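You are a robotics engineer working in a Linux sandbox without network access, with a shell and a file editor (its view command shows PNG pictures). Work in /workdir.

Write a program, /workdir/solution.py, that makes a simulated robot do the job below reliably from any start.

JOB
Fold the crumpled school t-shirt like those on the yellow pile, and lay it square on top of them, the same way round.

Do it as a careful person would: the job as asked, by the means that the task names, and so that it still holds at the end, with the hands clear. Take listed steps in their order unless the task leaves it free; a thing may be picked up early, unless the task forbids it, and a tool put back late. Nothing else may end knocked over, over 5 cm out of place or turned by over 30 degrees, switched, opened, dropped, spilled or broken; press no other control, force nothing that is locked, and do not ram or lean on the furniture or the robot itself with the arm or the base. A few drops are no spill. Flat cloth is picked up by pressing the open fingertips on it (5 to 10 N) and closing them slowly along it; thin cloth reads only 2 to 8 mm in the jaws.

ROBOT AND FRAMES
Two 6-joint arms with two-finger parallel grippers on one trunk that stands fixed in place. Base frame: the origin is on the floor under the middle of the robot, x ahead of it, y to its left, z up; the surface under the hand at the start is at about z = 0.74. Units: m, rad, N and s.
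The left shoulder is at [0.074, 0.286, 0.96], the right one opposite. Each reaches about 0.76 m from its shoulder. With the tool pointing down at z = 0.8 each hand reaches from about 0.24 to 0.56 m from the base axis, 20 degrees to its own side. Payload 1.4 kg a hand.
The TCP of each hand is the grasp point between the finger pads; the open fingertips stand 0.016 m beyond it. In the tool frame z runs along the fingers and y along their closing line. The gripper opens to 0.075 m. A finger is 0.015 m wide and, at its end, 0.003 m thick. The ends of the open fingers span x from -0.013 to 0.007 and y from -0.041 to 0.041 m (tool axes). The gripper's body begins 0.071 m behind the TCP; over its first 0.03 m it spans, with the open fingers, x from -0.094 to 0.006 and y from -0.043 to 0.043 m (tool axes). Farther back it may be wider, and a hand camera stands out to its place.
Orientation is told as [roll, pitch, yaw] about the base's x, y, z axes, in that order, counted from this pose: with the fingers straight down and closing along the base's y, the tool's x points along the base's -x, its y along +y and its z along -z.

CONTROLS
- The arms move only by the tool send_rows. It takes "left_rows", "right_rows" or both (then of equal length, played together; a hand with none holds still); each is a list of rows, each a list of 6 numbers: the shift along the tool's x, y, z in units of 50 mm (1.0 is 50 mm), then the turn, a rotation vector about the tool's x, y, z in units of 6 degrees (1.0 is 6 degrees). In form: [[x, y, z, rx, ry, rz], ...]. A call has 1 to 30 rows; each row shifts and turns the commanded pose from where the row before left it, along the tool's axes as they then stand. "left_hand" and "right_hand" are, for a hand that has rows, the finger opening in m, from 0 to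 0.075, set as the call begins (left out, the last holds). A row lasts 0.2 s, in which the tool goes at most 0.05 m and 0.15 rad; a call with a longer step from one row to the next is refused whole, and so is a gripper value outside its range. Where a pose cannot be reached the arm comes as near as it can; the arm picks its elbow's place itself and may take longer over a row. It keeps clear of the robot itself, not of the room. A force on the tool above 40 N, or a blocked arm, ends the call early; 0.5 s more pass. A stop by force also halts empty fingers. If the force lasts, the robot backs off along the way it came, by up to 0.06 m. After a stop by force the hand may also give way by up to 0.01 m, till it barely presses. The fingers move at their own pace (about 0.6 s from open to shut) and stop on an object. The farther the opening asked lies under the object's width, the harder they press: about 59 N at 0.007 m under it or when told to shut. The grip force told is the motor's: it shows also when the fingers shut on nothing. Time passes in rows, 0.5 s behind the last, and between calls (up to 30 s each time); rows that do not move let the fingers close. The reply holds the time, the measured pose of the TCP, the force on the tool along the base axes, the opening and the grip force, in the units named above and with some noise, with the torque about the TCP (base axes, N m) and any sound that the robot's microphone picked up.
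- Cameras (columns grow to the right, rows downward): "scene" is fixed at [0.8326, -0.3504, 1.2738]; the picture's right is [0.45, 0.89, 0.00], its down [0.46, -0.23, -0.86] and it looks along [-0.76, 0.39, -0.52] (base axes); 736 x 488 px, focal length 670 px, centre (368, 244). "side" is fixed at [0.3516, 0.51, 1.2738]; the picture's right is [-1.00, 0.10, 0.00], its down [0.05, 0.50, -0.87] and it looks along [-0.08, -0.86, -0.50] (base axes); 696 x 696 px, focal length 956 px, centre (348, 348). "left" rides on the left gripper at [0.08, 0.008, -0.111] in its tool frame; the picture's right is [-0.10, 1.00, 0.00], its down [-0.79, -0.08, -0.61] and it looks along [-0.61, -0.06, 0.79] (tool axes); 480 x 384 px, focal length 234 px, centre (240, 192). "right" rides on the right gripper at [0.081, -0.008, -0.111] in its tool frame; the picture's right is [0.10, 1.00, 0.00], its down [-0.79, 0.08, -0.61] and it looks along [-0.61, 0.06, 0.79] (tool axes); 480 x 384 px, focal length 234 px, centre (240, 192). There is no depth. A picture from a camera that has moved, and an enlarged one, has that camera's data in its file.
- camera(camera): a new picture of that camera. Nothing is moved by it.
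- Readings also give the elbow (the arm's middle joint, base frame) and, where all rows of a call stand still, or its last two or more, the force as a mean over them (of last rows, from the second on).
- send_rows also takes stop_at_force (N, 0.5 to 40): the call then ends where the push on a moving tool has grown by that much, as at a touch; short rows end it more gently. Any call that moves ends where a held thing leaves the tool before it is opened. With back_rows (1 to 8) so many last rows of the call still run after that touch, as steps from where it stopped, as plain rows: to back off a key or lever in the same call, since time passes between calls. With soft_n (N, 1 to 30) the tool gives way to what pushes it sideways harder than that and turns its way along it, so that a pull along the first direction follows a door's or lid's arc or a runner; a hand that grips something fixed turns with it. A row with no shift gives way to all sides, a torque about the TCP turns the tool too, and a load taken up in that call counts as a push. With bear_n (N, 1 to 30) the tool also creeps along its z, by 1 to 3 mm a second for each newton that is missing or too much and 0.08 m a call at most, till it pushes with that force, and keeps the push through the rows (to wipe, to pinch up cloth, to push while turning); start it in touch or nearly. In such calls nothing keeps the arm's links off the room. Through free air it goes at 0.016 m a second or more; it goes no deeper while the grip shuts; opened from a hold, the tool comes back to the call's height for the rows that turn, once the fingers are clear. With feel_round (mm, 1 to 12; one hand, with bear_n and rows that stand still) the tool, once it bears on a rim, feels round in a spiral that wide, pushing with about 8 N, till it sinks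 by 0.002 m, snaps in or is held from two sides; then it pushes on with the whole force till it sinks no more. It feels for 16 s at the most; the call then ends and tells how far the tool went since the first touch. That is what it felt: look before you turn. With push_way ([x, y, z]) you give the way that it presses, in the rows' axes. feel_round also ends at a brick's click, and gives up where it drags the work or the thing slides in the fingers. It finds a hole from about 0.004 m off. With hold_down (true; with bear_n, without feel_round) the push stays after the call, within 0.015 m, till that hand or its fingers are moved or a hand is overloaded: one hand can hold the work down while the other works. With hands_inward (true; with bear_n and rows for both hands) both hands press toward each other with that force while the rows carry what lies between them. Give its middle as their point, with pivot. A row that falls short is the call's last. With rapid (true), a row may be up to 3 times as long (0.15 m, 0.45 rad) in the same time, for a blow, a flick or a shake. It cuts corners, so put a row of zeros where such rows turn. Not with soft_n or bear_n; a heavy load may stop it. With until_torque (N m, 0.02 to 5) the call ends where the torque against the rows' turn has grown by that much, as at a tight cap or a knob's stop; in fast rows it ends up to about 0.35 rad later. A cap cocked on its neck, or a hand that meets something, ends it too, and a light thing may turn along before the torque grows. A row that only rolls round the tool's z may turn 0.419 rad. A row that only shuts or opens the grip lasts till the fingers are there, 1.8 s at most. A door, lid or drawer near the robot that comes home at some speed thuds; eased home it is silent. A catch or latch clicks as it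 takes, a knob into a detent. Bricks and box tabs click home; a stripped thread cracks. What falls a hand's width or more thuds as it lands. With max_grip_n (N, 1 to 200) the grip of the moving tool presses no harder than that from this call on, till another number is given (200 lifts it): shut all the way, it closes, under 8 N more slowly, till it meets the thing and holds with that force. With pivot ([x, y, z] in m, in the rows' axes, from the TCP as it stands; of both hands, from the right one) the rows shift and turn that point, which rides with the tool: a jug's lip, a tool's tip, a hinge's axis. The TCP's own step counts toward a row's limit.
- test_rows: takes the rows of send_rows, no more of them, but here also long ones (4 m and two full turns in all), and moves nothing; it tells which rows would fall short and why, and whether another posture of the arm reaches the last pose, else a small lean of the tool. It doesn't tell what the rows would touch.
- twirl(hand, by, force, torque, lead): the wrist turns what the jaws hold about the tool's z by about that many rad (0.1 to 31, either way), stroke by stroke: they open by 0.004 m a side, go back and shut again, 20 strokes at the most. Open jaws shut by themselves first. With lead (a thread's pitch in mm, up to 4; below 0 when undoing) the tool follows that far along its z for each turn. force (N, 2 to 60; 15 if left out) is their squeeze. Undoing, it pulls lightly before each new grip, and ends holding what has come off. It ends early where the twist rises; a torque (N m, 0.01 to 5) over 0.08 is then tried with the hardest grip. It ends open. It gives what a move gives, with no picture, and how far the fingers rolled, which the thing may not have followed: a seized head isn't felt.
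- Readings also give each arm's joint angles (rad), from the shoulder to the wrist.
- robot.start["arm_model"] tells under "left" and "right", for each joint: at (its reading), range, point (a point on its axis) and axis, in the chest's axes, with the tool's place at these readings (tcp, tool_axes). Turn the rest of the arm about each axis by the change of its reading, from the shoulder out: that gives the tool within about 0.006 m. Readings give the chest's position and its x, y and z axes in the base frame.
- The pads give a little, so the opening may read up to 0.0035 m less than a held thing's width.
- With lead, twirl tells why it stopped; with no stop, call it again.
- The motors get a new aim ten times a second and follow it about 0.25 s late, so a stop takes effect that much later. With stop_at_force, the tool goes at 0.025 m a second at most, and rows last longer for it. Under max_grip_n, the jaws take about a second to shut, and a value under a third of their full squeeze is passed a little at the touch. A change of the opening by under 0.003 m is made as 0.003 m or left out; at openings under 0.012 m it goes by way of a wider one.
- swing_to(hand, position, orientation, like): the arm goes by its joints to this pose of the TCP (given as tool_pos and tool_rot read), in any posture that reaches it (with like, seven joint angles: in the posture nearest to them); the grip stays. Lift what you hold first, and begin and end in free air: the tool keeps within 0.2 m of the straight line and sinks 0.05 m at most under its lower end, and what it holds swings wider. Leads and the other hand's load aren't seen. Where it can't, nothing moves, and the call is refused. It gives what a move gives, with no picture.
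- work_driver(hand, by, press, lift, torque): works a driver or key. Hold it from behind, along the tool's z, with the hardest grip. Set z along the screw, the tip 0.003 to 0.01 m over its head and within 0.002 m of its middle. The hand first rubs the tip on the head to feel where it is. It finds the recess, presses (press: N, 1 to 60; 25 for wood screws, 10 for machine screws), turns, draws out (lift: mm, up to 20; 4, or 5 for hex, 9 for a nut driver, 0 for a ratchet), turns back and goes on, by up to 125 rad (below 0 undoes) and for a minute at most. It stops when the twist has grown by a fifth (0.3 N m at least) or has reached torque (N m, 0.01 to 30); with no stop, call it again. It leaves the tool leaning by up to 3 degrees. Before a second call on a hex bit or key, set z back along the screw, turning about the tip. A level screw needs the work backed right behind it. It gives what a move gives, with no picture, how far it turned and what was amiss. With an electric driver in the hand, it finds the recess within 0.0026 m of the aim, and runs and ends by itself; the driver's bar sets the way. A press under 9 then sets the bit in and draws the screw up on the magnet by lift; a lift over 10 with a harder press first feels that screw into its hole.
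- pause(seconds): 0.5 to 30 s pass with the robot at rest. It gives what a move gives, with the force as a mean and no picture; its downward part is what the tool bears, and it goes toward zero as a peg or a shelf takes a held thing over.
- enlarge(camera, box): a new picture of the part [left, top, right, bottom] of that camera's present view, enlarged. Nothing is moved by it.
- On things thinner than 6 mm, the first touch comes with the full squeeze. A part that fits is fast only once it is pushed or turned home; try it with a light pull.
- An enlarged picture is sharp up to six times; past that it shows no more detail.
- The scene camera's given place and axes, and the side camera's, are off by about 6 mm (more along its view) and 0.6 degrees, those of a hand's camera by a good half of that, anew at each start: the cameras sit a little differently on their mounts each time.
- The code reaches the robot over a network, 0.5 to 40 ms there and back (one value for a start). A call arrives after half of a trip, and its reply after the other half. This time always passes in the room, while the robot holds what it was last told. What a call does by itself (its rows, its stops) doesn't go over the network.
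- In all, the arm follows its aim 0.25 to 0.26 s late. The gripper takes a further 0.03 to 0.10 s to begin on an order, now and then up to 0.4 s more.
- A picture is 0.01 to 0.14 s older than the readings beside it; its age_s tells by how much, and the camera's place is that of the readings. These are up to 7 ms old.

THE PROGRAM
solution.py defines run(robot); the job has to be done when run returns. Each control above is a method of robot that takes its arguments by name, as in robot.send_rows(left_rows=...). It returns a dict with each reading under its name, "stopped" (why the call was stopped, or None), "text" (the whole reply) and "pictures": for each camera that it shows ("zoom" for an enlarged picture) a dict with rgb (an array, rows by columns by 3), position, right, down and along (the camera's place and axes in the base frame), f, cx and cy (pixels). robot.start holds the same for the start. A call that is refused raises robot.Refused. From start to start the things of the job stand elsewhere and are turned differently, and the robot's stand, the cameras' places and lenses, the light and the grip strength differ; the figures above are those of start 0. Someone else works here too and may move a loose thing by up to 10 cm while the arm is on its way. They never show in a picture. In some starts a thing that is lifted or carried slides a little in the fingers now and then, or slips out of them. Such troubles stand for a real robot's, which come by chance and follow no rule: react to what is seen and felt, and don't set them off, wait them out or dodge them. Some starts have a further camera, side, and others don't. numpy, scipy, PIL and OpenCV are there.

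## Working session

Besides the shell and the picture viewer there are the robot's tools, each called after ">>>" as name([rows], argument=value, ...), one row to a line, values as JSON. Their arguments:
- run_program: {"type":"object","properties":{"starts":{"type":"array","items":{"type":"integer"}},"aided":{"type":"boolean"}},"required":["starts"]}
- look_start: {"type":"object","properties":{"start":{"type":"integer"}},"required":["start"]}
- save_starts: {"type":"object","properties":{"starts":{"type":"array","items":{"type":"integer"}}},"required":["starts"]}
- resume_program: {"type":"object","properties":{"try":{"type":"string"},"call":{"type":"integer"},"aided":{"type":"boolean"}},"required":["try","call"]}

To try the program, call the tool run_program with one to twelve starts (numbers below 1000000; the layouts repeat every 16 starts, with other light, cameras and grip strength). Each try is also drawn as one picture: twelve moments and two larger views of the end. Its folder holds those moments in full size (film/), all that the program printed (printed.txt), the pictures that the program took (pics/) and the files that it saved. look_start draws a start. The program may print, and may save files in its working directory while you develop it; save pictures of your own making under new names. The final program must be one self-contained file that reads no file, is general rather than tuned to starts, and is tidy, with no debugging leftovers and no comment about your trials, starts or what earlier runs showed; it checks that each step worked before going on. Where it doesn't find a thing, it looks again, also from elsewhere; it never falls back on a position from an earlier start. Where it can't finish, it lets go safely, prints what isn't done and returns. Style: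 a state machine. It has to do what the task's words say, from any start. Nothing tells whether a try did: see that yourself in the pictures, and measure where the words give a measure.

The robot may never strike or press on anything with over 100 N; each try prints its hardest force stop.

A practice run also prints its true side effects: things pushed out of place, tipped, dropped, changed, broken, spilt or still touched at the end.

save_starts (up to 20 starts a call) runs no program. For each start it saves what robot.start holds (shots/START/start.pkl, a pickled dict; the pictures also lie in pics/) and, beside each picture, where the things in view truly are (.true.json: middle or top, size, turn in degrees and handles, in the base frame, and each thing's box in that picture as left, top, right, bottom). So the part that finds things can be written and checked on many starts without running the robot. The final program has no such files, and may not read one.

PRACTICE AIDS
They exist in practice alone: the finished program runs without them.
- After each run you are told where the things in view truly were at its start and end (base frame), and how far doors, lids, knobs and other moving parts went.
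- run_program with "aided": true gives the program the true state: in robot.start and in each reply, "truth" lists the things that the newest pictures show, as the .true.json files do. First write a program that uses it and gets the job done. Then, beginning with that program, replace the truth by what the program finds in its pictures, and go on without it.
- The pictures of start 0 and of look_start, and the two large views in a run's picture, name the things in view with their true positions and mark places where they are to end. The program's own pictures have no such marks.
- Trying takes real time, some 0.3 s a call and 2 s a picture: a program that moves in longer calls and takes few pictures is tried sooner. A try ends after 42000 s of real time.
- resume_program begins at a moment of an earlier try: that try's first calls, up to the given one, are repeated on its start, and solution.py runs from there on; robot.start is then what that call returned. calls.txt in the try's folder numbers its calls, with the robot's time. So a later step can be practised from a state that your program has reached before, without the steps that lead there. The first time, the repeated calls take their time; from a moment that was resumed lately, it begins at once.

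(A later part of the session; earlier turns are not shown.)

```bash
cd /workdir; cat dev/src/00_head.py dev/src/10_arm.py
```

```text
"""Folds a crumpled t-shirt like those on the pile, and lays it square on top of them.

The hand cameras map the table and tell the arms' errors. The shirt is opened out by hanging it from its corners,
and laid flat with its badge up. Both sides are tucked beneath it and the lower half is rolled under; the packet
is slid into line with the pile and drawn up onto it. After every step the shirt is looked at again, and the shape
that it is found in decides which state comes next.
"""
import collections
import copy
import itertools
import re

import cv2
import numpy as np
from scipy import ndimage, optimize
from scipy.spatial import distance
from scipy.spatial.transform import Rotation, Slerp

# ---------------------------------------------------------------- the arms

TABLE = 0.74
SIDE = {'left': 1.0, 'right': -1.0}
OTHER = {'left': 'right', 'right': 'left'}
UP = np.array([0.0, 0.0, 1.0])
DOWN = np.diag([-1.0, 1.0, -1.0])
UPPER, FORE, FORE_BEND, WRIST, HAND, HAND_OFFSET = 0.264, 0.2522, 0.240, 0.0739, 0.1665, 0.0436
LIMITS = np.array([[-2.0, -1.536, 0.0, -1.536, -1.536, -2.059], [2.0, 2.059, 2.75, 1.536, 1.536, 2.059]])
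FINGERTIP = np.array([-0.003, 0.0, 0.016])
HAND_CAMERA = np.array([0.08, 0.0, -0.111])
SHELF = np.array([[-0.15, -0.445, 0.79], [0.172, 0.445, 0.872]])
OPEN = 0.075
# Spheres round the arm: link (the tool, the wrist, the forearm, the upper arm), centre in its axes, radius.
BALLS = np.array([(0, x, side * y, z, radius) for x, y, z, radius in (
    (-0.02, 0.014, 0.02, 0.008), (0.005, 0.041, 0.01, 0.007), (-0.008, 0.067, -0.053, 0.007), (-0.087, 0.06, -0.06, 0.007),
    (-0.045, 0.022, -0.075, 0.028)) for side in (1, -1)] + [(link, x, 0, z, radius) for link, x, z, radius in (
        (0, -0.099, -0.08, 0.007), (0, -0.046, -0.143, 0.031), (0, 0.037, -0.115, 0.009), (0, 0.092, -0.117, 0.009),
        (0, -0.047, -0.172, 0.033), (1, -0.068, 0.081, 0.035), (1, -0.067, 0.049, 0.032), (1, -0.005, 0.015, 0.047),
        (2, -0.007, 0.252, 0.048), (2, 0, 0.206, 0.038), (2, -0.01, 0.155, 0.033), (2, -0.012, 0.11, 0.03),
        (2, -0.045, 0.036, 0.077), (2, -0.019, 0, 0.065), (3, 0.011, 0.22, 0.044), (3, 0.015, 0.155, 0.033),
        (3, 0, 0.105, 0.041), (3, 0, 0.04, 0.048), (3, -0.008, -0.022, 0.062))])
FINGERS, GRIPPER, WHOLE_HAND, UPPER_ARM = slice(4), slice(15), slice(18), slice(24, None)
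CLEARANCE = 0.008
# Spread of the arm's errors: six joint zeros, the wrist's give under the gripper's weight, the camera's mount.
ERROR_SPREAD = np.r_[np.radians([0.5, 0.25, 0.25, 2.7, 1.5, 2.1, 0.45]), [0.003] * 3, np.radians([0.28] * 3)]
MID_REACH = np.array([0.45, 0.3, 0.9])


def unit(v):
    v = np.asarray(v, float)
    return v / np.maximum(np.linalg.norm(v, axis=-1, keepdims=True), 1e-9)


def dot(a, b):
    return (a * b).sum(-1)


def heading(angle):
    return np.stack([np.cos(angle), np.sin(angle)], -1)


def bearing(v):
    return np.arctan2(v[..., 1], v[..., 0])


def across(v):
    return np.stack([-v[..., 1], v[..., 0]], -1)


def wrap(angle, period=2 * np.pi):
    return (angle + period / 2) % period - period / 2


def at(xy, z):
    xy = np.asarray(xy, float)[..., :2]
    return np.concatenate([xy, np.broadcast_to(np.asarray(z, float), xy.shape[:-1])[..., None]], -1)


def turn(vector):
    vector = np.asarray(vector, float)
    return Rotation.from_rotvec(vector.reshape(-1, 3)).as_matrix().reshape(vector.shape + (3,))


def shoulder_axis(hand):
    return np.array([0.06, 0.3 * SIDE[hand], 0.96])


def posed(yaw, lean=(0.0, 0.0)):
    """Fingers down and turned by yaw, then swung by the length of lean towards its direction."""
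    yaw = np.asarray(yaw, float)
    return turn(at(-across(np.asarray(lean, float)), 0.0)) @ turn(yaw[..., None] * UP) @ DOWN


def forward(hand, q):
    """Tool place and axes for joint angles, with the joints' places and axes."""
    out, side = at(heading(q[..., 0]), 0.0), at(across(heading(q[..., 0])), 0.0)

    def link(angle):
        return np.sin(angle)[..., None] * out + np.cos(angle)[..., None] * UP

    pitch = q[..., 1:4].sum(-1)
    base = shoulder_axis(hand) + 0 * out
    shoulder = base + 0.02 * out
    elbow = shoulder + UPPER * link(q[..., 1])
    wrist = elbow + FORE * link(q[..., 1] + q[..., 2] - FORE_BEND)
    centre = wrist + WRIST * link(pitch)
    hinge = link(pitch + np.pi / 2)
    z = np.cos(q[..., 4:5]) * link(pitch) + np.sin(q[..., 4:5]) * side
    x = np.cos(q[..., 5:6]) * hinge + np.sin(q[..., 5:6]) * np.cross(z, hinge)
    places = np.stack([base, shoulder, elbow, wrist, centre, centre], -2)
    axes = np.stack([UP + 0 * out, side, side, side, hinge, z], -2)
    return centre + HAND * z + HAND_OFFSET * x, np.stack([x, np.cross(z, x), z], -1), places, axes


def inverse(hand, p, R):
    """Joint angles for a tool pose, and how far they stay inside the arm's range."""
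    x, z = R[..., 0], R[..., 2]
    w = p - HAND * z - HAND_OFFSET * x - shoulder_axis(hand)
    swing = bearing(w)
    out, side = at(heading(swing), 0.0), at(across(heading(swing)), 0.0)
    pitch = wrap(np.arctan2(dot(z, out), z[..., 2]) - 2.2) + 2.2
    r = np.hypot(w[..., 0], w[..., 1]) - 0.02 - WRIST * np.sin(pitch)
    h = w[..., 2] - WRIST * np.cos(pitch)
    span = np.hypot(r, h)
    bend = np.arccos(np.clip((span ** 2 - UPPER ** 2 - FORE ** 2) / (2 * UPPER * FORE), -1, 1))
    shoulder = np.arctan2(r, h) - np.arctan2(FORE * np.sin(bend), UPPER + FORE * np.cos(bend))
    hinge = np.cos(pitch)[..., None] * out - np.sin(pitch)[..., None] * UP
    q = np.stack([swing, shoulder, bend + FORE_BEND, pitch - shoulder - bend - FORE_BEND,
                  np.arcsin(np.clip(dot(z, side), -1, 1)), np.arctan2(dot(np.cross(hinge, x), z), dot(hinge, x))], -1)
    inside = np.minimum(q - LIMITS[0], LIMITS[1] - q).min(-1)
    return q, np.minimum(inside, 10 * (UPPER + FORE - span))


def balls(hand, q):
    """Centres of the spheres that enclose the arm."""
    p, R, places, axes = forward(hand, q)
    parts, side = [p[..., None, :] + BALLS[GRIPPER, 1:4] @ np.swapaxes(R, -1, -2)], axes[..., 1:2, :]
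    for link in (1, 2, 3):
        start, own = places[..., 4 - link, None, :], BALLS[BALLS[:, 0] == link]
        way = unit(places[..., 5 - link, None, :] - start)
        parts.append(start + own[:, 1:2] * np.cross(side, way) + own[:, 3:4] * way)
    return np.concatenate(parts, -2)


def gap_between(one, two, these=slice(None), those=slice(None)):
    """The least distance between these spheres of one arm and those of another."""
    one, two = one[..., these, :].astype(np.float32), two[..., those, :].astype(np.float32)
    squares = dot(one, one)[..., None] + dot(two, two)[..., None, :] - 2 * one @ np.swapaxes(two, -1, -2)
    return ((np.sqrt(np.abs(squares)) - BALLS[those, 4].astype(np.float32)).min(-1) - BALLS[these, 4]).min(-1)


def own_gap(hand, q, relief):
    """Least distance of the hand from the shelf, the mast, its own upper arm, and what a map of heights holds."""
    centres = balls(hand, q)
    near, size = centres[..., WHOLE_HAND, :], BALLS[WHOLE_HAND, 4]
    shelf = np.linalg.norm(np.maximum(np.maximum(SHELF[0] - near, near - SHELF[1]), 0), axis=-1) - size
    mast = np.linalg.norm(centres[..., :2] - [-0.03, 0.0], axis=-1) - BALLS[:, 4] - 0.03
    ground = near[..., 2] - size - ROOM.sample(relief, near, 0) - 0.004
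    ground[..., FINGERS] += 0.06
    arm = gap_between(centres, centres, GRIPPER, UPPER_ARM)
    return np.minimum(np.minimum(shelf.min(-1), mast.min(-1)), np.minimum(ground.min(-1), arm))


def shelf_distance(xy):
    return np.linalg.norm(np.maximum(np.maximum(SHELF[0, :2] - xy, xy - SHELF[1, :2]), 0), axis=-1)


def strain(hand, tips):
    """How hard fingertip places are for a hand: nothing when they are easy, and steeply rising beyond its reach."""
    radius, height = np.linalg.norm(tips[..., :2] - shoulder_axis(hand)[:2], axis=-1), tips[..., 2] - TABLE
    farthest = np.interp(height, [0, 0.05, 0.1, 0.3, 0.45, 0.6], [0.68, 0.72, 0.75, 0.76, 0.72, 0.62])
    faults = (radius - farthest, np.interp(height, [0.3, 0.5], [0.18, 0.225]) - radius,
              np.interp(height, [0.1, 0.3], [0.065, 0.035]) - shelf_distance(tips[..., :2]))
    return (radius - np.clip(radius, 0.3, 0.5)) ** 2 + 10 * np.maximum(faults, 0).sum(0)


def crowding(tips):
    """How near each hand's fingertips come to the line of the other arm."""
    total = 0
    for hand in SIDE:
        base = shoulder_axis(hand)[:2]
        arm, other = tips[hand][..., :2] - base, tips[OTHER[hand]][..., :2] - base
        gap = np.linalg.norm(other - arm * np.clip(dot(other, arm) / dot(arm, arm), 0, 1)[..., None], axis=-1)
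        total = total + 15 * np.maximum(0.22 - gap, 0) ** 2
    return total


def route_strain(tips):
    """How hard it is for both hands to go through their places together."""
    return (crowding(tips) + sum(strain(hand, places) for hand, places in tips.items())).sum(-1)


def crease_strain(ends, leans=(-0.14, 0, 0.14)):
    """How hard it is to pinch the ends of a crease, where the wrists may stand off along it only, by these lengths."""
    total = route_strain(ends)
    for hand, tip in ends.items():
        reach, away = tip[..., :2] - shoulder_axis(hand)[:2], unit(tip - ends[OTHER[hand]])[..., :2]
        least = np.min([np.linalg.norm(reach + lean * away, axis=-1) for lean in leans], 0)
        total = total + 5 * np.maximum(least - 0.47, 0).sum(-1)
    return total


def joint_effects(hand, p, R):
    """How an error of each joint, and the wrist's give, shift and turn the tool."""
    _, _, places, axes = forward(hand, inverse(hand, p, R)[0])
    effects = np.concatenate([np.cross(axes, p[..., None, :] - places), axes], -1)
    lever = places[..., 4, :] + 0.047 * R[..., 2] - places[..., 3, :]
    torque = dot(axes[..., 3, :], np.cross(lever, -11.8 * UP))
    return np.concatenate([effects, effects[..., 3:4, :] * torque[..., None, None]], -2)


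def error_basis(hand, p, R):
    """How each of the arm's errors shifts and turns the tool (or its camera); at mid reach its place reads true."""
    joints = joint_effects(hand, p, R)
    joints[..., :3] -= joint_effects(hand, MID_REACH * [1, SIDE[hand], 1], DOWN)[:, :3]
    tool = np.swapaxes(R, -1, -2)
    mount = np.concatenate([np.concatenate([tool, 0 * tool], -1),
                            np.concatenate([np.cross(tool, -(R @ HAND_CAMERA)[..., None, :]), tool], -1)], -2)
    return np.swapaxes(np.concatenate([joints, mount], -2), -1, -2)


class Arm:
    """One arm: its commanded pose, and the map between poses as read and true fingertip poses."""

    def __init__(self, hand, reading):
        self.hand = hand
        self.errors = np.zeros(len(ERROR_SPREAD))
        self.note(reading)
        self.aim = self.read
        self.unsure = True
        self.holding = False
        self.white = None
        self.relief = np.full(ROOM.shape, TABLE)

    def note(self, reading):
        angles = reading[self.hand + '_tool_rot']
        self.read = np.array(reading[self.hand + '_tool_pos']), Rotation.from_euler('xyz', angles).as_matrix() @ DOWN
        self.width = reading[self.hand + '_width']

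    def _offset(self, p, R):
        return error_basis(self.hand, p, R)[..., :7] @ self.errors[:7]

    def true(self, p, R):
        d = self._offset(p, R)
        R = turn(d[..., 3:]) @ R
        return p + d[..., :3] + R @ FINGERTIP, R

    def command(self, tip, R):
        p = tip - R @ FINGERTIP
        aim = p, R
        for _ in range(2):
            d = self._offset(*aim)
            aim = p - d[..., :3], turn(-d[..., 3:]) @ R
        return aim

    def solve(self, tip, R):
        """Joint angles for true fingertip poses and their slack: below zero a pose cannot be taken."""
        tip, R = np.broadcast_arrays(tip[..., None], R)
        q, inside = inverse(self.hand, *self.command(tip[..., 0], R))
        inside = np.minimum(inside, LIMITS[1, 3] - q[..., 3] - 0.06 / np.maximum(q[..., 2] - FORE_BEND, 0.25))
        return q, np.minimum(inside - 0.05, 10 * own_gap(self.hand, q, self.relief))

    @property
    def pose(self):
        return self.true(*self.aim)

    @property
    def tip(self):
        return self.true(*self.read)[0]

    @property
    def joints(self):
        return inverse(self.hand, *self.aim)[0]

    @property
    def balls(self):
        return balls(self.hand, self.joints)

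    def axes_along(self, first, tips, yaws, tilts, firm, other):
        """Tool axes for a path, and their cost: in reach, clear of the other arm, steady, near these yaws and tilts."""
        leans, shares = np.radians(np.r_[-20:91:10, -15:31:15, -15:31:15]), np.repeat([0, 0.5, 1], [12, 4, 4])
        outward = unit(tips[:, :2] - shoulder_axis(self.hand)[:2])
        turns = np.repeat(np.radians(np.arange(-120, 121, 15)), len(leans))
        leans = np.tile(shares[:, None] * tilts[:, None] + leans[:, None] * outward[:, None], (len(turns) // len(leans), 1))
        options = posed(yaws[:, None] + turns, leans)
        joints, slack = self.solve(tips[:, None], options)
        costs = 100 * np.maximum(0.02 - slack, 0) + 0.3 * ((leans - tilts[:, None]) ** 2).sum(-1) + firm * turns ** 2
        if other is not None:
            near = slack > -0.05
            gaps = gap_between(balls(self.hand, joints[near]), np.broadcast_to(other, (len(tips),) + other.shape[-2:])[near.nonzero()[0]])
            costs[near] += 10 * np.maximum(0.025 - gaps, 0) + 300 * np.maximum(CLEARANCE - gaps, 0)
        totals, before, choices = np.zeros(1), self.solve(tips[0], first)[0][None], []
        for q, cost in zip(joints, costs):
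            steps = totals[:, None] + distance.cdist(before[:, 3:], q[:, 3:], 'sqeuclidean')
            choices.append(steps.argmin(0))
            totals, before = steps.min(0) + cost, q
        picks = [totals.argmin()]
        for choice in choices[:0:-1]:
            picks.append(choice[picks[-1]])
        return options[np.arange(len(tips)), picks[::-1]], totals.min()
```

```bash
cd /workdir; cat dev/fake.py; cat dev/devhooks.py; cat dev/src/40_shirt.py
```

```text
"""kinematic stand-in: python dev/fake.py START  (runs solution.py on a flat picture of the table)"""
import sys,os,pickle,shutil; sys.path.insert(0,'/workdir/dev')
import numpy as np, cv2
S=int(sys.argv[1]); d=f'/tmp/fake_start{S}'; shutil.rmtree(d,ignore_errors=True); os.makedirs(d); os.chdir(d)
ns={'__name__':'solution'}; exec(compile(open('/workdir/solution.py').read(),'solution.py','exec'),ns); globals().update({k:v for k,v in ns.items() if k!='__name__'})
PILE={0:(.355,-.465,0),1:(.355,-.715,0),2:(.305,-.415,0),3:(.305,-.715,0),9:(.305,-.115,0),4:(.715,.305,90),13:(.815,.305,90),12:(.686,-.254,45),5:(.405,-.665,0),6:(.405,-.515,0),7:(.405,-.415,0),8:(.405,-.315,0),10:(.405,-.715,0)}[S%16]
G=Grid((-0.3,-1.2),(1.3,1.2),0.003); rng=np.random.default_rng(0)
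TEX=np.exp(blur(rng.normal(size=G.shape),2)*0.12)[...,None]*np.array([190,180,160])
w=heading(np.radians(PILE[2])); P=lambda a,b: np.array(PILE[:2])+np.multiply.outer(a,w)+np.multiply.outer(b,across(w))
rect=lambda a,b,c,e: P(np.array([a,a,b,b]),np.array([c,e,e,c]))
TEX[~G.fill(rect(-.18,.52,-.27,1.13))]*=0.45; TEX[G.fill(rect(.225,.485,.795,1.055))]=(50,110,110)
REL=TABLE+0.09*ROOM.fill(rect(.215,.495,.785,1.065))+0.04*ROOM.fill(rect(-.11,.11,-.09,.09))
class Fake:
    class Refused(Exception): pass
    def __init__(s):
        s.pose={'left':(np.array([.27,.05,.98]),DOWN),'right':(np.array([.33,-.22,.98]),DOWN)}; s.w={h:.075 for h in SIDE}; s.t=0
        c=P(0.05,0.42); s.cloth=c+heading(np.linspace(0,6.2,9))*np.array([.1,.13,.08,.09,.1,.08,.1,.09,.1])[:,None]; s.corners=s.cloth[:4]; s.badge=None; s.span=0.47; s.start=s.read()
    def read(s):
        r={'time':round(s.t,2),'stopped':None,'text':''}
        for h,(p,R) in s.pose.items():
            d=s.pose['left'][0]-s.pose['right'][0]
            if max(s.w.values())<0.004 and p[2]>1.1 and np.linalg.norm(d)>s.span: p=p-SIDE[h]*unit(d)*(np.linalg.norm(d)-s.span)*0.4
            r.update({h+'_tool_pos':p.tolist(),h+'_tool_rot':Rotation.from_matrix(R@DOWN).as_euler('xyz').tolist(),h+'_width':s.w[h],h+'_force':[0,0,0]})
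        return r
    def send_rows(s,**k):
        n=0; lim=3 if k.get('rapid') else 1; track={}
        for h in SIDE:
            if h+'_rows' not in k: continue
            rows=np.array(k[h+'_rows']); n=len(rows); assert n<=30; track[h]=[]
            if h+'_hand' in k:
                if k[h+'_hand']>0 and s.w[h]<0.004: s.drop(h)
                s.w[h]=max(k[h+'_hand'],0.003)
            for row in rows:
                assert np.linalg.norm(row[:3])<=lim+1e-6 and np.linalg.norm(row[3:])*np.radians(6)<=0.15*lim+1e-6,row
                p,R=s.pose[h]; s.pose[h]=p+R@row[:3]*.05,R@turn(row[3:]*np.radians(6)); q,ins=inverse(h,*s.pose[h]); track[h].append(q)
                og=own_gap(h,q,REL)
                if ins<0 or og<-0.005: print('BAD',round(s.t,1),h,s.pose[h][0].round(3),q.round(2),round(ins,3),round(og,3))
        b=[balls(h,np.array(track.get(h,[inverse(h,*s.pose[h])[0]]))) for h in SIDE]
        if gap_between(*b).min()<0.004: print('ARMS',round(s.t,1),gap_between(*b).min().round(3))
        s.t+=0.2*n+0.5
        return s.read()
    def drop(s,h): pass
    def camera(s,camera):
        p,R=s.pose[camera]; sd=SIDE[camera]; ax=np.array([[-0.1*sd,.995,0],[-.785,-.079*sd,-.615],[-.612,-.061*sd,.789]])@R.T; c=p+R@(HAND_CAMERA+[0,.008*sd,0])
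        uv=np.moveaxis(np.indices((384,480))[::-1],0,-1); rays=at((uv-[239.5,191.5])/233.6,1.0)@ax
        hit=lambda z: G.index(c+rays*((z-c[2])/np.minimum(rays[...,2:],-1e-3)))[...,::-1].astype('f4')
        T=TEX.copy()
        if s.cloth is not None: T[G.fill(s.cloth)]=(170,140,50)
        if s.badge is not None: T[np.linalg.norm(G.xy-s.badge,axis=-1)<0.022]=(70,95,55)
        im=cv2.remap(T.astype('f4'),hit(TABLE),None,1)
        box=G.fill(rect(-.105,.105,-.087,.087)).astype('f4')
        for z in(.745,.76,.78): im[cv2.remap(box,hit(z),None,1)>.5]=(170,140,50)
        im[cv2.remap((np.linalg.norm(G.xy-P(-.035,0.),axis=-1)<.025).astype('f4'),hit(.78),None,1)>.5]=(70,95,55)
        if hasattr(s,'top'):
            im[cv2.remap(G.fill(rect(-.11+s.top,.11+s.top,-.091,.091)).astype('f4'),hit(.795),None,1)>.5]=(170,140,50)
            im[cv2.remap((np.linalg.norm(G.xy-P(-.035+s.top,0.),axis=-1)<.025).astype('f4'),hit(.795),None,1)>.5]=(70,95,55)
        r=s.read(); r['pictures']={camera:dict(rgb=im.astype('u1'),position=c,right=ax[0],down=ax[1],along=ax[2],f=233.6,cx=240,cy=192)}
        r['truth']=[dict(own_corners=at(s.corners,.74).tolist(),neck=at(s.corners[2:].mean(0),.74).tolist(),lies_open=0,top_z=0)]
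        return r
f=Fake(); see=Job.see_shirt; state=dict(spreads=0,up=S<16)
def see_shirt(j,*a,**k):
    fr=sys._getframe(1); name=fr.f_code.co_name; L=fr.f_locals
    if name=='see_packet':
        F=L['frame'].moved((0.004,0.003),0.02); f.cloth=F.place(box((-.11,.11),(-.091,.091))); f.badge=F.place((-0.035,0)); f.F=F
    if name=='trail': f.cloth=L['site'].place([(0.28,0),(0,0.07),(-0.17,0),(0,-0.07)]); f.badge=None
    if name=='lay_down':
        state['spreads']+=1
        if state['spreads']==1: f.cloth=j.site.place([(0.22,0.26),(-0.1,0.1),(0.22,-0.26)])
        else: F=Frame(j.site.place((-0.15,0)),j.site.way); f.cloth=F.place(BODY); f.badge=None
        if state['spreads']==3: state['up']=True
    if name=='lay_flat': f.cloth=j.frame.place(SHIRT); f.badge=j.frame.place((0.28,0)) if state['up'] else None
    if name=='first_side': F=L['site']; f.cloth=F.place(HALF_FOLDED*(1,-L['side'])); f.badge=F.place((0.28,0))
    if name=='second_side': F=L['frame']; f.cloth=F.place(box((0,0.425),(-0.091,0.091))); f.badge=F.place((0.28,0))
    return see(j,*a,**k)
Job.see_shirt=see_shirt
sq=Job.square_up
def square_up(j):
    f.cloth=f.badge=None; f.top=getattr(f,'top',0.03)*0.5
    return sq(j)
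Job.square_up=square_up
import time; t0=time.process_time()
ns['run'](f); print('robot time',round(f.t),'cpu',round(time.process_time()-t0))
import time, pickle, os, numpy as np, cv2
from PIL import Image
np.set_printoptions(precision=3, suppress=True, linewidth=220)
class Link:
    """counts calls, keeps the newest truth"""
    def __init__(s, robot, n=0):
        s.boxes={}; s.robot=robot; s.start=robot.start; s.Refused=robot.Refused; s.n=n; s.truth=None; s.last=None; s.t=robot.start.get('time',0); s.t0=time.time()
    def __getattr__(s,name):
        if name.startswith('__'): raise AttributeError(name)
        f=getattr(s.robot,name)
        def g(**k):
            t=time.time(); r=f(**k); s.n+=1; s.last=r if 'left_tool_pos' in r else s.last; s.real=time.time()-t
            s.dt=r.get('time',s.t)-s.t; s.t=r.get('time',s.t)
            for x in r.get('truth') or []:
                if 'neck' in x: s.truth=x
                elif x.get('name','').startswith('folded'): s.boxes[round(x['centre'][2],2)]=x['centre'][:2]+[x['yaw']]
            return r
        return g
def log(*a):
    with open('log.txt','a') as f: print(*a,file=f)
def trace(self,*a):
    r=getattr(self,'robot',None) or self.hands.robot
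    log(f'[{r.n} {r.t:.0f}s {time.time()-r.t0:.0f}]',*a)
def trace_call(self,call,reply):
    r=self.robot
    notes=[(k,v) for k,v in reply.items() if isinstance(v,str) and k!='text']
    s=' | '.join(f"{h[0]} n{len(call[h+'_rows'])} tip{self.arms[h].tip} lag{((self.arms[h].read[0]-self.arms[h].aim[0])*1000).round(0)} F{reply[h+'_force']} w{reply[h+'_width']}" for h in ('left','right') if h+'_rows' in call)
    log(f'   {r.n} {r.t:.1f}s dt{r.dt:.1f} real{r.real:.0f}',s,[k for k in call if not k.endswith('_rows')],notes or '')
def picture(chart,marks=(),mask=None,lines=()):
    im=np.clip(chart.colour*215,0,255).astype('u1'); g=chart.grid
    im=np.ascontiguousarray(im)
    m=chart.cloth if mask is None else mask
    cs=cv2.findContours(m.astype('u1'),cv2.RETR_LIST,cv2.CHAIN_APPROX_NONE)[0]
    cv2.drawContours(im,cs,-1,(255,255,255),1)
    for L,c in lines: cv2.polylines(im,[np.round(g.index(L)[:,::-1]).astype('i4')],True,c,1)
    for p,c in marks: cv2.circle(im,tuple(int(v) for v in g.index(p)[::-1]),3,c,-1)
    return np.ascontiguousarray(im[::-1,::-1])
def keep(self,name,chart,marks=(),mask=None,lines=()):
    r=self.hands.robot; marks=[(p,(255,0,255)) for p in marks]; t=r.truth
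    if t:
        marks+=[(p,c) for p,c in zip(t['own_corners']+[t['neck']],[(255,0,0),(255,90,0),(0,0,255),(0,160,255),(0,0,0)])]
        trace(self,name,'truth',t['own_corners'],t['neck'],t['lies_open'],t['top_z'],r.boxes)
    im=picture(chart,marks,mask,lines)
    cv2.putText(im,f'{os.path.basename(os.getcwd()).split("start")[-1]}:{r.n} {name}',(3,13),0,0.45,(0,255,0),1)
    Image.fromarray(im).save(f'm{r.n:04d}_{name}.png')
    views=[w.lens.__dict__|{'rgb':w.rgb,'clear':np.packbits(w.clear),'white':self.hands[w.lens.hand].white} for w in chart.views]
    if views: pickle.dump(dict(views=views,low=chart.grid.low,shape=chart.grid.shape,cell=chart.grid.cell,truth=t),open(f'm{r.n:04d}_{name}.pkl','wb'))
def snap(self,name):
    """enlarged views of the fixed cameras round the low hands"""
    r=self.hands.robot; tips=np.array([a.tip for a in self.hands.arms.values() if a.holding] or [np.r_[self.cloth.centre,0.76]]); c3=tips.mean(0); c3[2]=(c3[2]+0.74)/2
    for c in ('scene','side'):
        try:
            p=r.camera(camera=c)['pictures'][c]; im=np.asarray(p['rgb']); d=c3-np.array(p['position']); z=d@p['along']
            u,v,h=p['cx']+p['f']*(d@p['right'])/z,p['cy']+p['f']*(d@p['down'])/z,p['f']*0.27/z
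            box=[int(max(u-h,0)),int(max(v-h*0.75,0)),int(min(u+h,im.shape[1])),int(min(v+h*0.75,im.shape[0]))]
            Image.fromarray(im).crop(box).resize((640,480),Image.LANCZOS).save(f's{r.n:04d}_{name}_{c}.jpg')
        except Exception as e: log('snap',e)
def zoom(self,name,c3,half=0.17):
    r=self.hands.robot; p=r.camera(camera='scene')['pictures']['scene']; im=np.asarray(p['rgb']); d=np.array(c3)-np.array(p['position']); z=d@p['along']
    u,v,h=p['cx']+p['f']*(d@p['right'])/z,p['cy']+p['f']*(d@p['down'])/z,p['f']*half/z
    try:
        q=r.enlarge(camera='scene',box=[int(max(u-h,0)),int(max(v-h*0.75,0)),int(min(u+h,im.shape[1])),int(min(v+h*0.75,im.shape[0]))])['pictures']['zoom']
        Image.fromarray(np.asarray(q['rgb'])).resize((640,480),Image.LANCZOS).save(f's{r.n:04d}_{name}_scene.jpg')
    except Exception as e: log('zoom',e)
def install(ns):
    ns['Job'].zoom=zoom
    ns['Job'].snap=snap
    ns['Hands'].trace=trace; ns['Hands'].trace_call=trace_call; ns['Job'].trace=trace; ns['Job'].keep=keep
import glob, traceback, zlib, io
LATE=('take_stock','second_side','roll','stage','stack','square_up')
def load(ns,f):
    class U(pickle.Unpickler):
        def find_class(s,m,n): return ns[n] if n in ns and m not in('numpy','builtins','collections') and isinstance(ns[n],type) else super().find_class(m,n)
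    job,name,n,truth=U(io.BytesIO(zlib.decompress(open(f,'rb').read()))).load()
    if job.cloth:
        for v in job.cloth.chart.views+list(getattr(job,'views',[])): v.classify(job.hands[v.lens.hand].white)
    return job,name,n,truth
def drive(ns, robot, first=None, limit=90, setbacks=3, minutes=999, stop=(), prep=None, late=25):
    """runs the state machine, pickling the job before each state; picks a pickle up again when resumed"""
    link=Link(robot); job=None
    if robot.start.get('time',0)>0.01:
        for f in sorted(glob.glob('/workdir/runs/*/state_*.key'),reverse=True):
            k=pickle.load(open(f,'rb'))
            if abs(k['time']-robot.start['time'])<0.6 and all(np.allclose(k[h],robot.start.get(h+'_tool_pos',k[h]),atol=0.002) for h in('left','right')):
                job,name,link.n,link.truth=load(ns,f[:-4]+'.z'); job.hands.robot=link; log('resumed',f,robot.start['time']); break
        if job is None: print('no state'); return
    else: job=ns['Job'](link); name='survey'
    if prep: first=prep(job) or first
    state=getattr(job,first or name); n=0; seen=[]
    while state and n<limit and not (n and state.__name__ in stop):
        used=(time.time()-link.t0)/60
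        if used>minutes+(late if state.__name__ in LATE else 0): break
        n+=1; trace(job,'STATE',state.__name__); seen.append(state.__name__)
        try: dump(ns,job,state.__name__,link)
        except Exception: log(traceback.format_exc())
        try: state=state()
        except (ns['Setback'],ValueError,IndexError,TypeError) as e:
            if not isinstance(e,ns['Setback']): log(traceback.format_exc())
            setbacks-=1; trace(job,'SETBACK',state.__name__,e); seen.append('!'); state=job.recover
            if setbacks<0: break
        except Exception:
            log(traceback.format_exc()); print(traceback.format_exc()[-300:]); break
    dump(ns,job,state.__name__ if state else 'end',link)
    if state is None:
        try: job.finish(); zoom(job,'end',np.r_[job.pile.origin,job.pile.top])
        except Exception: log(traceback.format_exc())
    trace(job,'END',state and state.__name__,job.undone); log('PATH',' '.join(x for x in seen if x!='take_stock')); print(state and state.__name__,job.undone); return job
def dump(ns,job,name,link):
    if not link.last: return
    import sys,types,copy,copyreg
    mod=ns['__name__']; old=sys.modules.get(mod); fake=types.ModuleType(mod); fake.__dict__.update(ns); sys.modules[mod]=fake
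    r=job.hands.robot; job.hands.robot=None; lo=job.hands.lookouts; job.hands.lookouts={}
    class P(pickle.Pickler):
        def reducer_override(s,o):
            if type(o).__name__=='View': return (copyreg.__newobj__,(type(o),),{k:o.__dict__[k] for k in('lens','rgb','clear')})
            if type(o).__name__=='Grid': return (ns['Grid'],(o.low,o.low+(np.array(o.shape)-0.5)*o.cell,o.cell))
            return NotImplemented
    try:
        b=io.BytesIO(); P(b).dump((job,name,link.n,link.truth)); open(f'state_{link.n:04d}_{name}.z','wb').write(zlib.compress(b.getvalue(),1))
        pickle.dump({'time':link.last['time'],**{h:link.last[h+'_tool_pos'] for h in('left','right')}},open(f'state_{link.n:04d}_{name}.key','wb'))
    finally:
        job.hands.robot=r; job.hands.lookouts=lo
        if old is None: del sys.modules[mod]
        else: sys.modules[mod]=old

# ---------------------------------------------------------------- the shirt


class Cloth:
    """The shirt as it lies: its cells, its outline, and how pointed each place of the outline is."""

    def __init__(self, chart, mask):
        self.chart, self.grid, self.mask = chart, chart.grid, mask
        self.outline = self.grid.outline(mask)
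        self.centre = self.grid.xy[mask].mean(0)
        self.area = mask.sum() * self.grid.cell ** 2
        kernel = disc(0.035 / self.grid.cell).astype(np.float32)
        layers = cv2.filter2D(at(self.grid.xy, 1.0) * mask[..., None], -1, kernel / kernel.sum())
        sums = layers[tuple(np.round(self.grid.index(self.outline)).astype(int).T)]
        self.bluntness = sums[:, 2]
        self.inward = unit(sums[:, :2] / sums[:, 2:] - self.outline)
        smooth = ndimage.gaussian_filter1d(self.bluntness, 2, mode='wrap')
        self.corners = np.flatnonzero((smooth < 0.4) & (smooth == ndimage.minimum_filter1d(smooth, 31, mode='wrap')))

    def badge(self, height):
        """Where the badge shows on the cloth, which is about so thick; None if it does not."""
        spots = grown(grown(self.chart.badge & self.mask, -4), 4)
        if not spots.any():
            return None
        rough = at(np.median(self.grid.xy[spots], 0), TABLE + height)
        exact = find_badge(self.chart.views, rough)
        return rough if exact is None else exact

    def grip_at(self, index, depth=0.018):
        """The spot just inside a place of the outline, and the way inwards from there."""
        return self.outline[index] + depth * self.inward[index], self.inward[index]

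    def tip_towards(self, way, near=None, within=0.09):
        """The place of the outline that lies farthest along a way, among those near a point."""
        score = self.outline @ unit(way) - 0.03 * self.bluntness
        if near is not None:
            score -= 3 * np.maximum(np.linalg.norm(self.outline - near, axis=1) - within, 0)
        return np.argmax(score)

    def edge(self, first, last):
        """The shorter stretch of the outline from one of its places to another."""
        steps = int(wrap(last - first, len(self.outline)))
        return self.outline.take(first + np.sign(steps) * np.arange(abs(steps) + 1), 0, mode='wrap')

    def notch(self, first, last):
        """The depth of the hollow in the outline within a sleeve's length of one place, on the way to another."""
        edge = self.edge(first, last).astype(np.float32)
        hull = cv2.convexHull(np.r_[edge, [self.centre]].astype(np.float32))
        return max(cv2.pointPolygonTest(hull, point.tolist(), True) for point in edge[np.linalg.norm(edge - edge[0], axis=1) < 0.15])

    def held_corners(self, ends):
        """The places of the outline at which the shirt was let go, near two points."""
        back = unit(ends.mean(0) - self.centre)
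        return [self.tip_towards(unit(end - other) + 0.5 * back, end, 0.05) for end, other in (ends, ends[::-1])]

    def find_hem(self, held):
        """The frame of the hem, if it shows as a straight edge between two corners, one of them neither held nor a cuff."""
        def free(corner):
            plain = all(self.notch(corner, corner + step) < 0.04 for step in (-110, 110))
            return plain and all(np.linalg.norm(self.outline[corner] - self.outline[other]) > 0.07 for other in held)

        options = [(0.03, None)]
        for pair in itertools.combinations(self.corners, 2):
            edge = self.edge(*pair)
            half, frame = np.linalg.norm(edge[-1] - edge[0]) / 2, Frame((edge[0] + edge[-1]) / 2, across(edge[-1] - edge[0]))
            if 0.12 < half < 0.168 and any(self.bluntness[corner] < 0.33 and free(corner) for corner in pair):
                frame.way *= np.sign(frame.local(self.centre)[0])
                along, sideways = frame.local(edge).T
                behind = self.grid.sample(self.mask, frame.place(beaded([(0.07, -half), (0.07, half)]))).mean()
                bend = np.ptp(along[np.abs(sideways) < half - 0.025])
                options.append((bend + 0.4 * abs(half - HEM[1]) + 0.03 * (1 - behind), frame))
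        return min(options, key=cheapest)[1]

    def likely_sleeves(self, held):
        """A corner that hung low and the held one that is its mate: a sleeve has its armpit on the side away from the other."""
        line, options = Frame(self.outline[held[0]], across(np.subtract(*self.outline[held]))), []
        for corner, (end, other) in itertools.product(self.corners, (held, held[::-1])):
            apart, beside = np.linalg.norm(self.outline[[end, other]] - self.outline[corner], axis=1)
            if min(apart, beside) > 0.1:
                score = min(self.notch(corner, other), 0.04) - self.notch(corner, end) - 0.2 * self.bluntness[corner]
                options.append((-score - 0.2 * apart - 0.1 * abs(line.local(self.outline[corner])[0]), (corner, end)))
        return min(options, key=cheapest, default=(0, None))[1]


# The flat shirt: how far each corner lies from the hem and from the middle line.
HEM, ARMPIT, CUFF, SLEEVE, SHOULDER, COLLAR, NECK = HALF_SHIRT = np.array(
    [(0, 0.155), (0.255, 0.157), (0.248, 0.203), (0.332, 0.246), (0.382, 0.14), (0.425, 0.05), (0.413, 0)])
SHIRT = np.r_[HALF_SHIRT, HALF_SHIRT[-2::-1] * [1, -1]]
# Its outline with the sleeves curled in a little: flat, with the collar flopped over, and with its right side beneath.
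FLAT, BODY, HALF_FOLDED = (np.clip(beaded(np.r_[SHIRT, SHIRT[:1]]), (0, right), (top, 0.23))
                           for top, right in ((1, -0.23), (0.35, -0.23), (1, -0.09)))
# The points of that outline that keep their places: the hem, the sides, the shoulders and the collar.
RIM = FLAT[(FLAT[:, 0] < 0.21) | (FLAT[:, 0] > 0.38)]
LOWER = RIM[:, 0] < 0.3


def match(cloth, pattern):
    """How much a pattern and the cloth can have in common, up to one, and the frame in which they do."""
    grid, patch = around(cloth.centre, 0.5, 0.008), around((0, 0), 0.32, 0.008)
    mask, options = cloth.grid.sample(cloth.mask, grid.xy), []
    for angle in np.radians(np.arange(0, 360, 5)):
        frame = Frame(-0.2 * heading(angle), heading(angle))
        inside = blur(patch.fill(frame.place(pattern)), 1) > 0.68
        common = cv2.matchTemplate(mask, inside.astype(np.float32), cv2.TM_CCORR)
        corner = grid.place(np.unravel_index(common.argmax(), common.shape))
        options.append((common.max() / (inside.sum() + mask.sum() - common.max()), Frame(corner - patch.low + frame.origin, frame.way)))
    return max(options, key=cheapest)


def settle(frame, cloth, points):
    """The frame adjusted so that points of the pattern lie on the cloth's outline, and how far each stays outside."""
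    depth = -depth_in(cloth.mask, cloth.grid)

    def moved(change):
        return Frame(frame.origin + change[:2], heading(bearing(frame.way) + change[2] / 0.2))

    def misses(change):
        return cloth.grid.sample(depth, moved(change[:3] * 0.01).place(points))

    found = np.zeros(3)
    for scale in (0.03, 0.015):
        found = optimize.least_squares(misses, found, lambda x: optimize.approx_fprime(x, misses, 0.2),
                                       loss='cauchy', f_scale=scale).x
    return moved(found * 0.01), misses(found)
```

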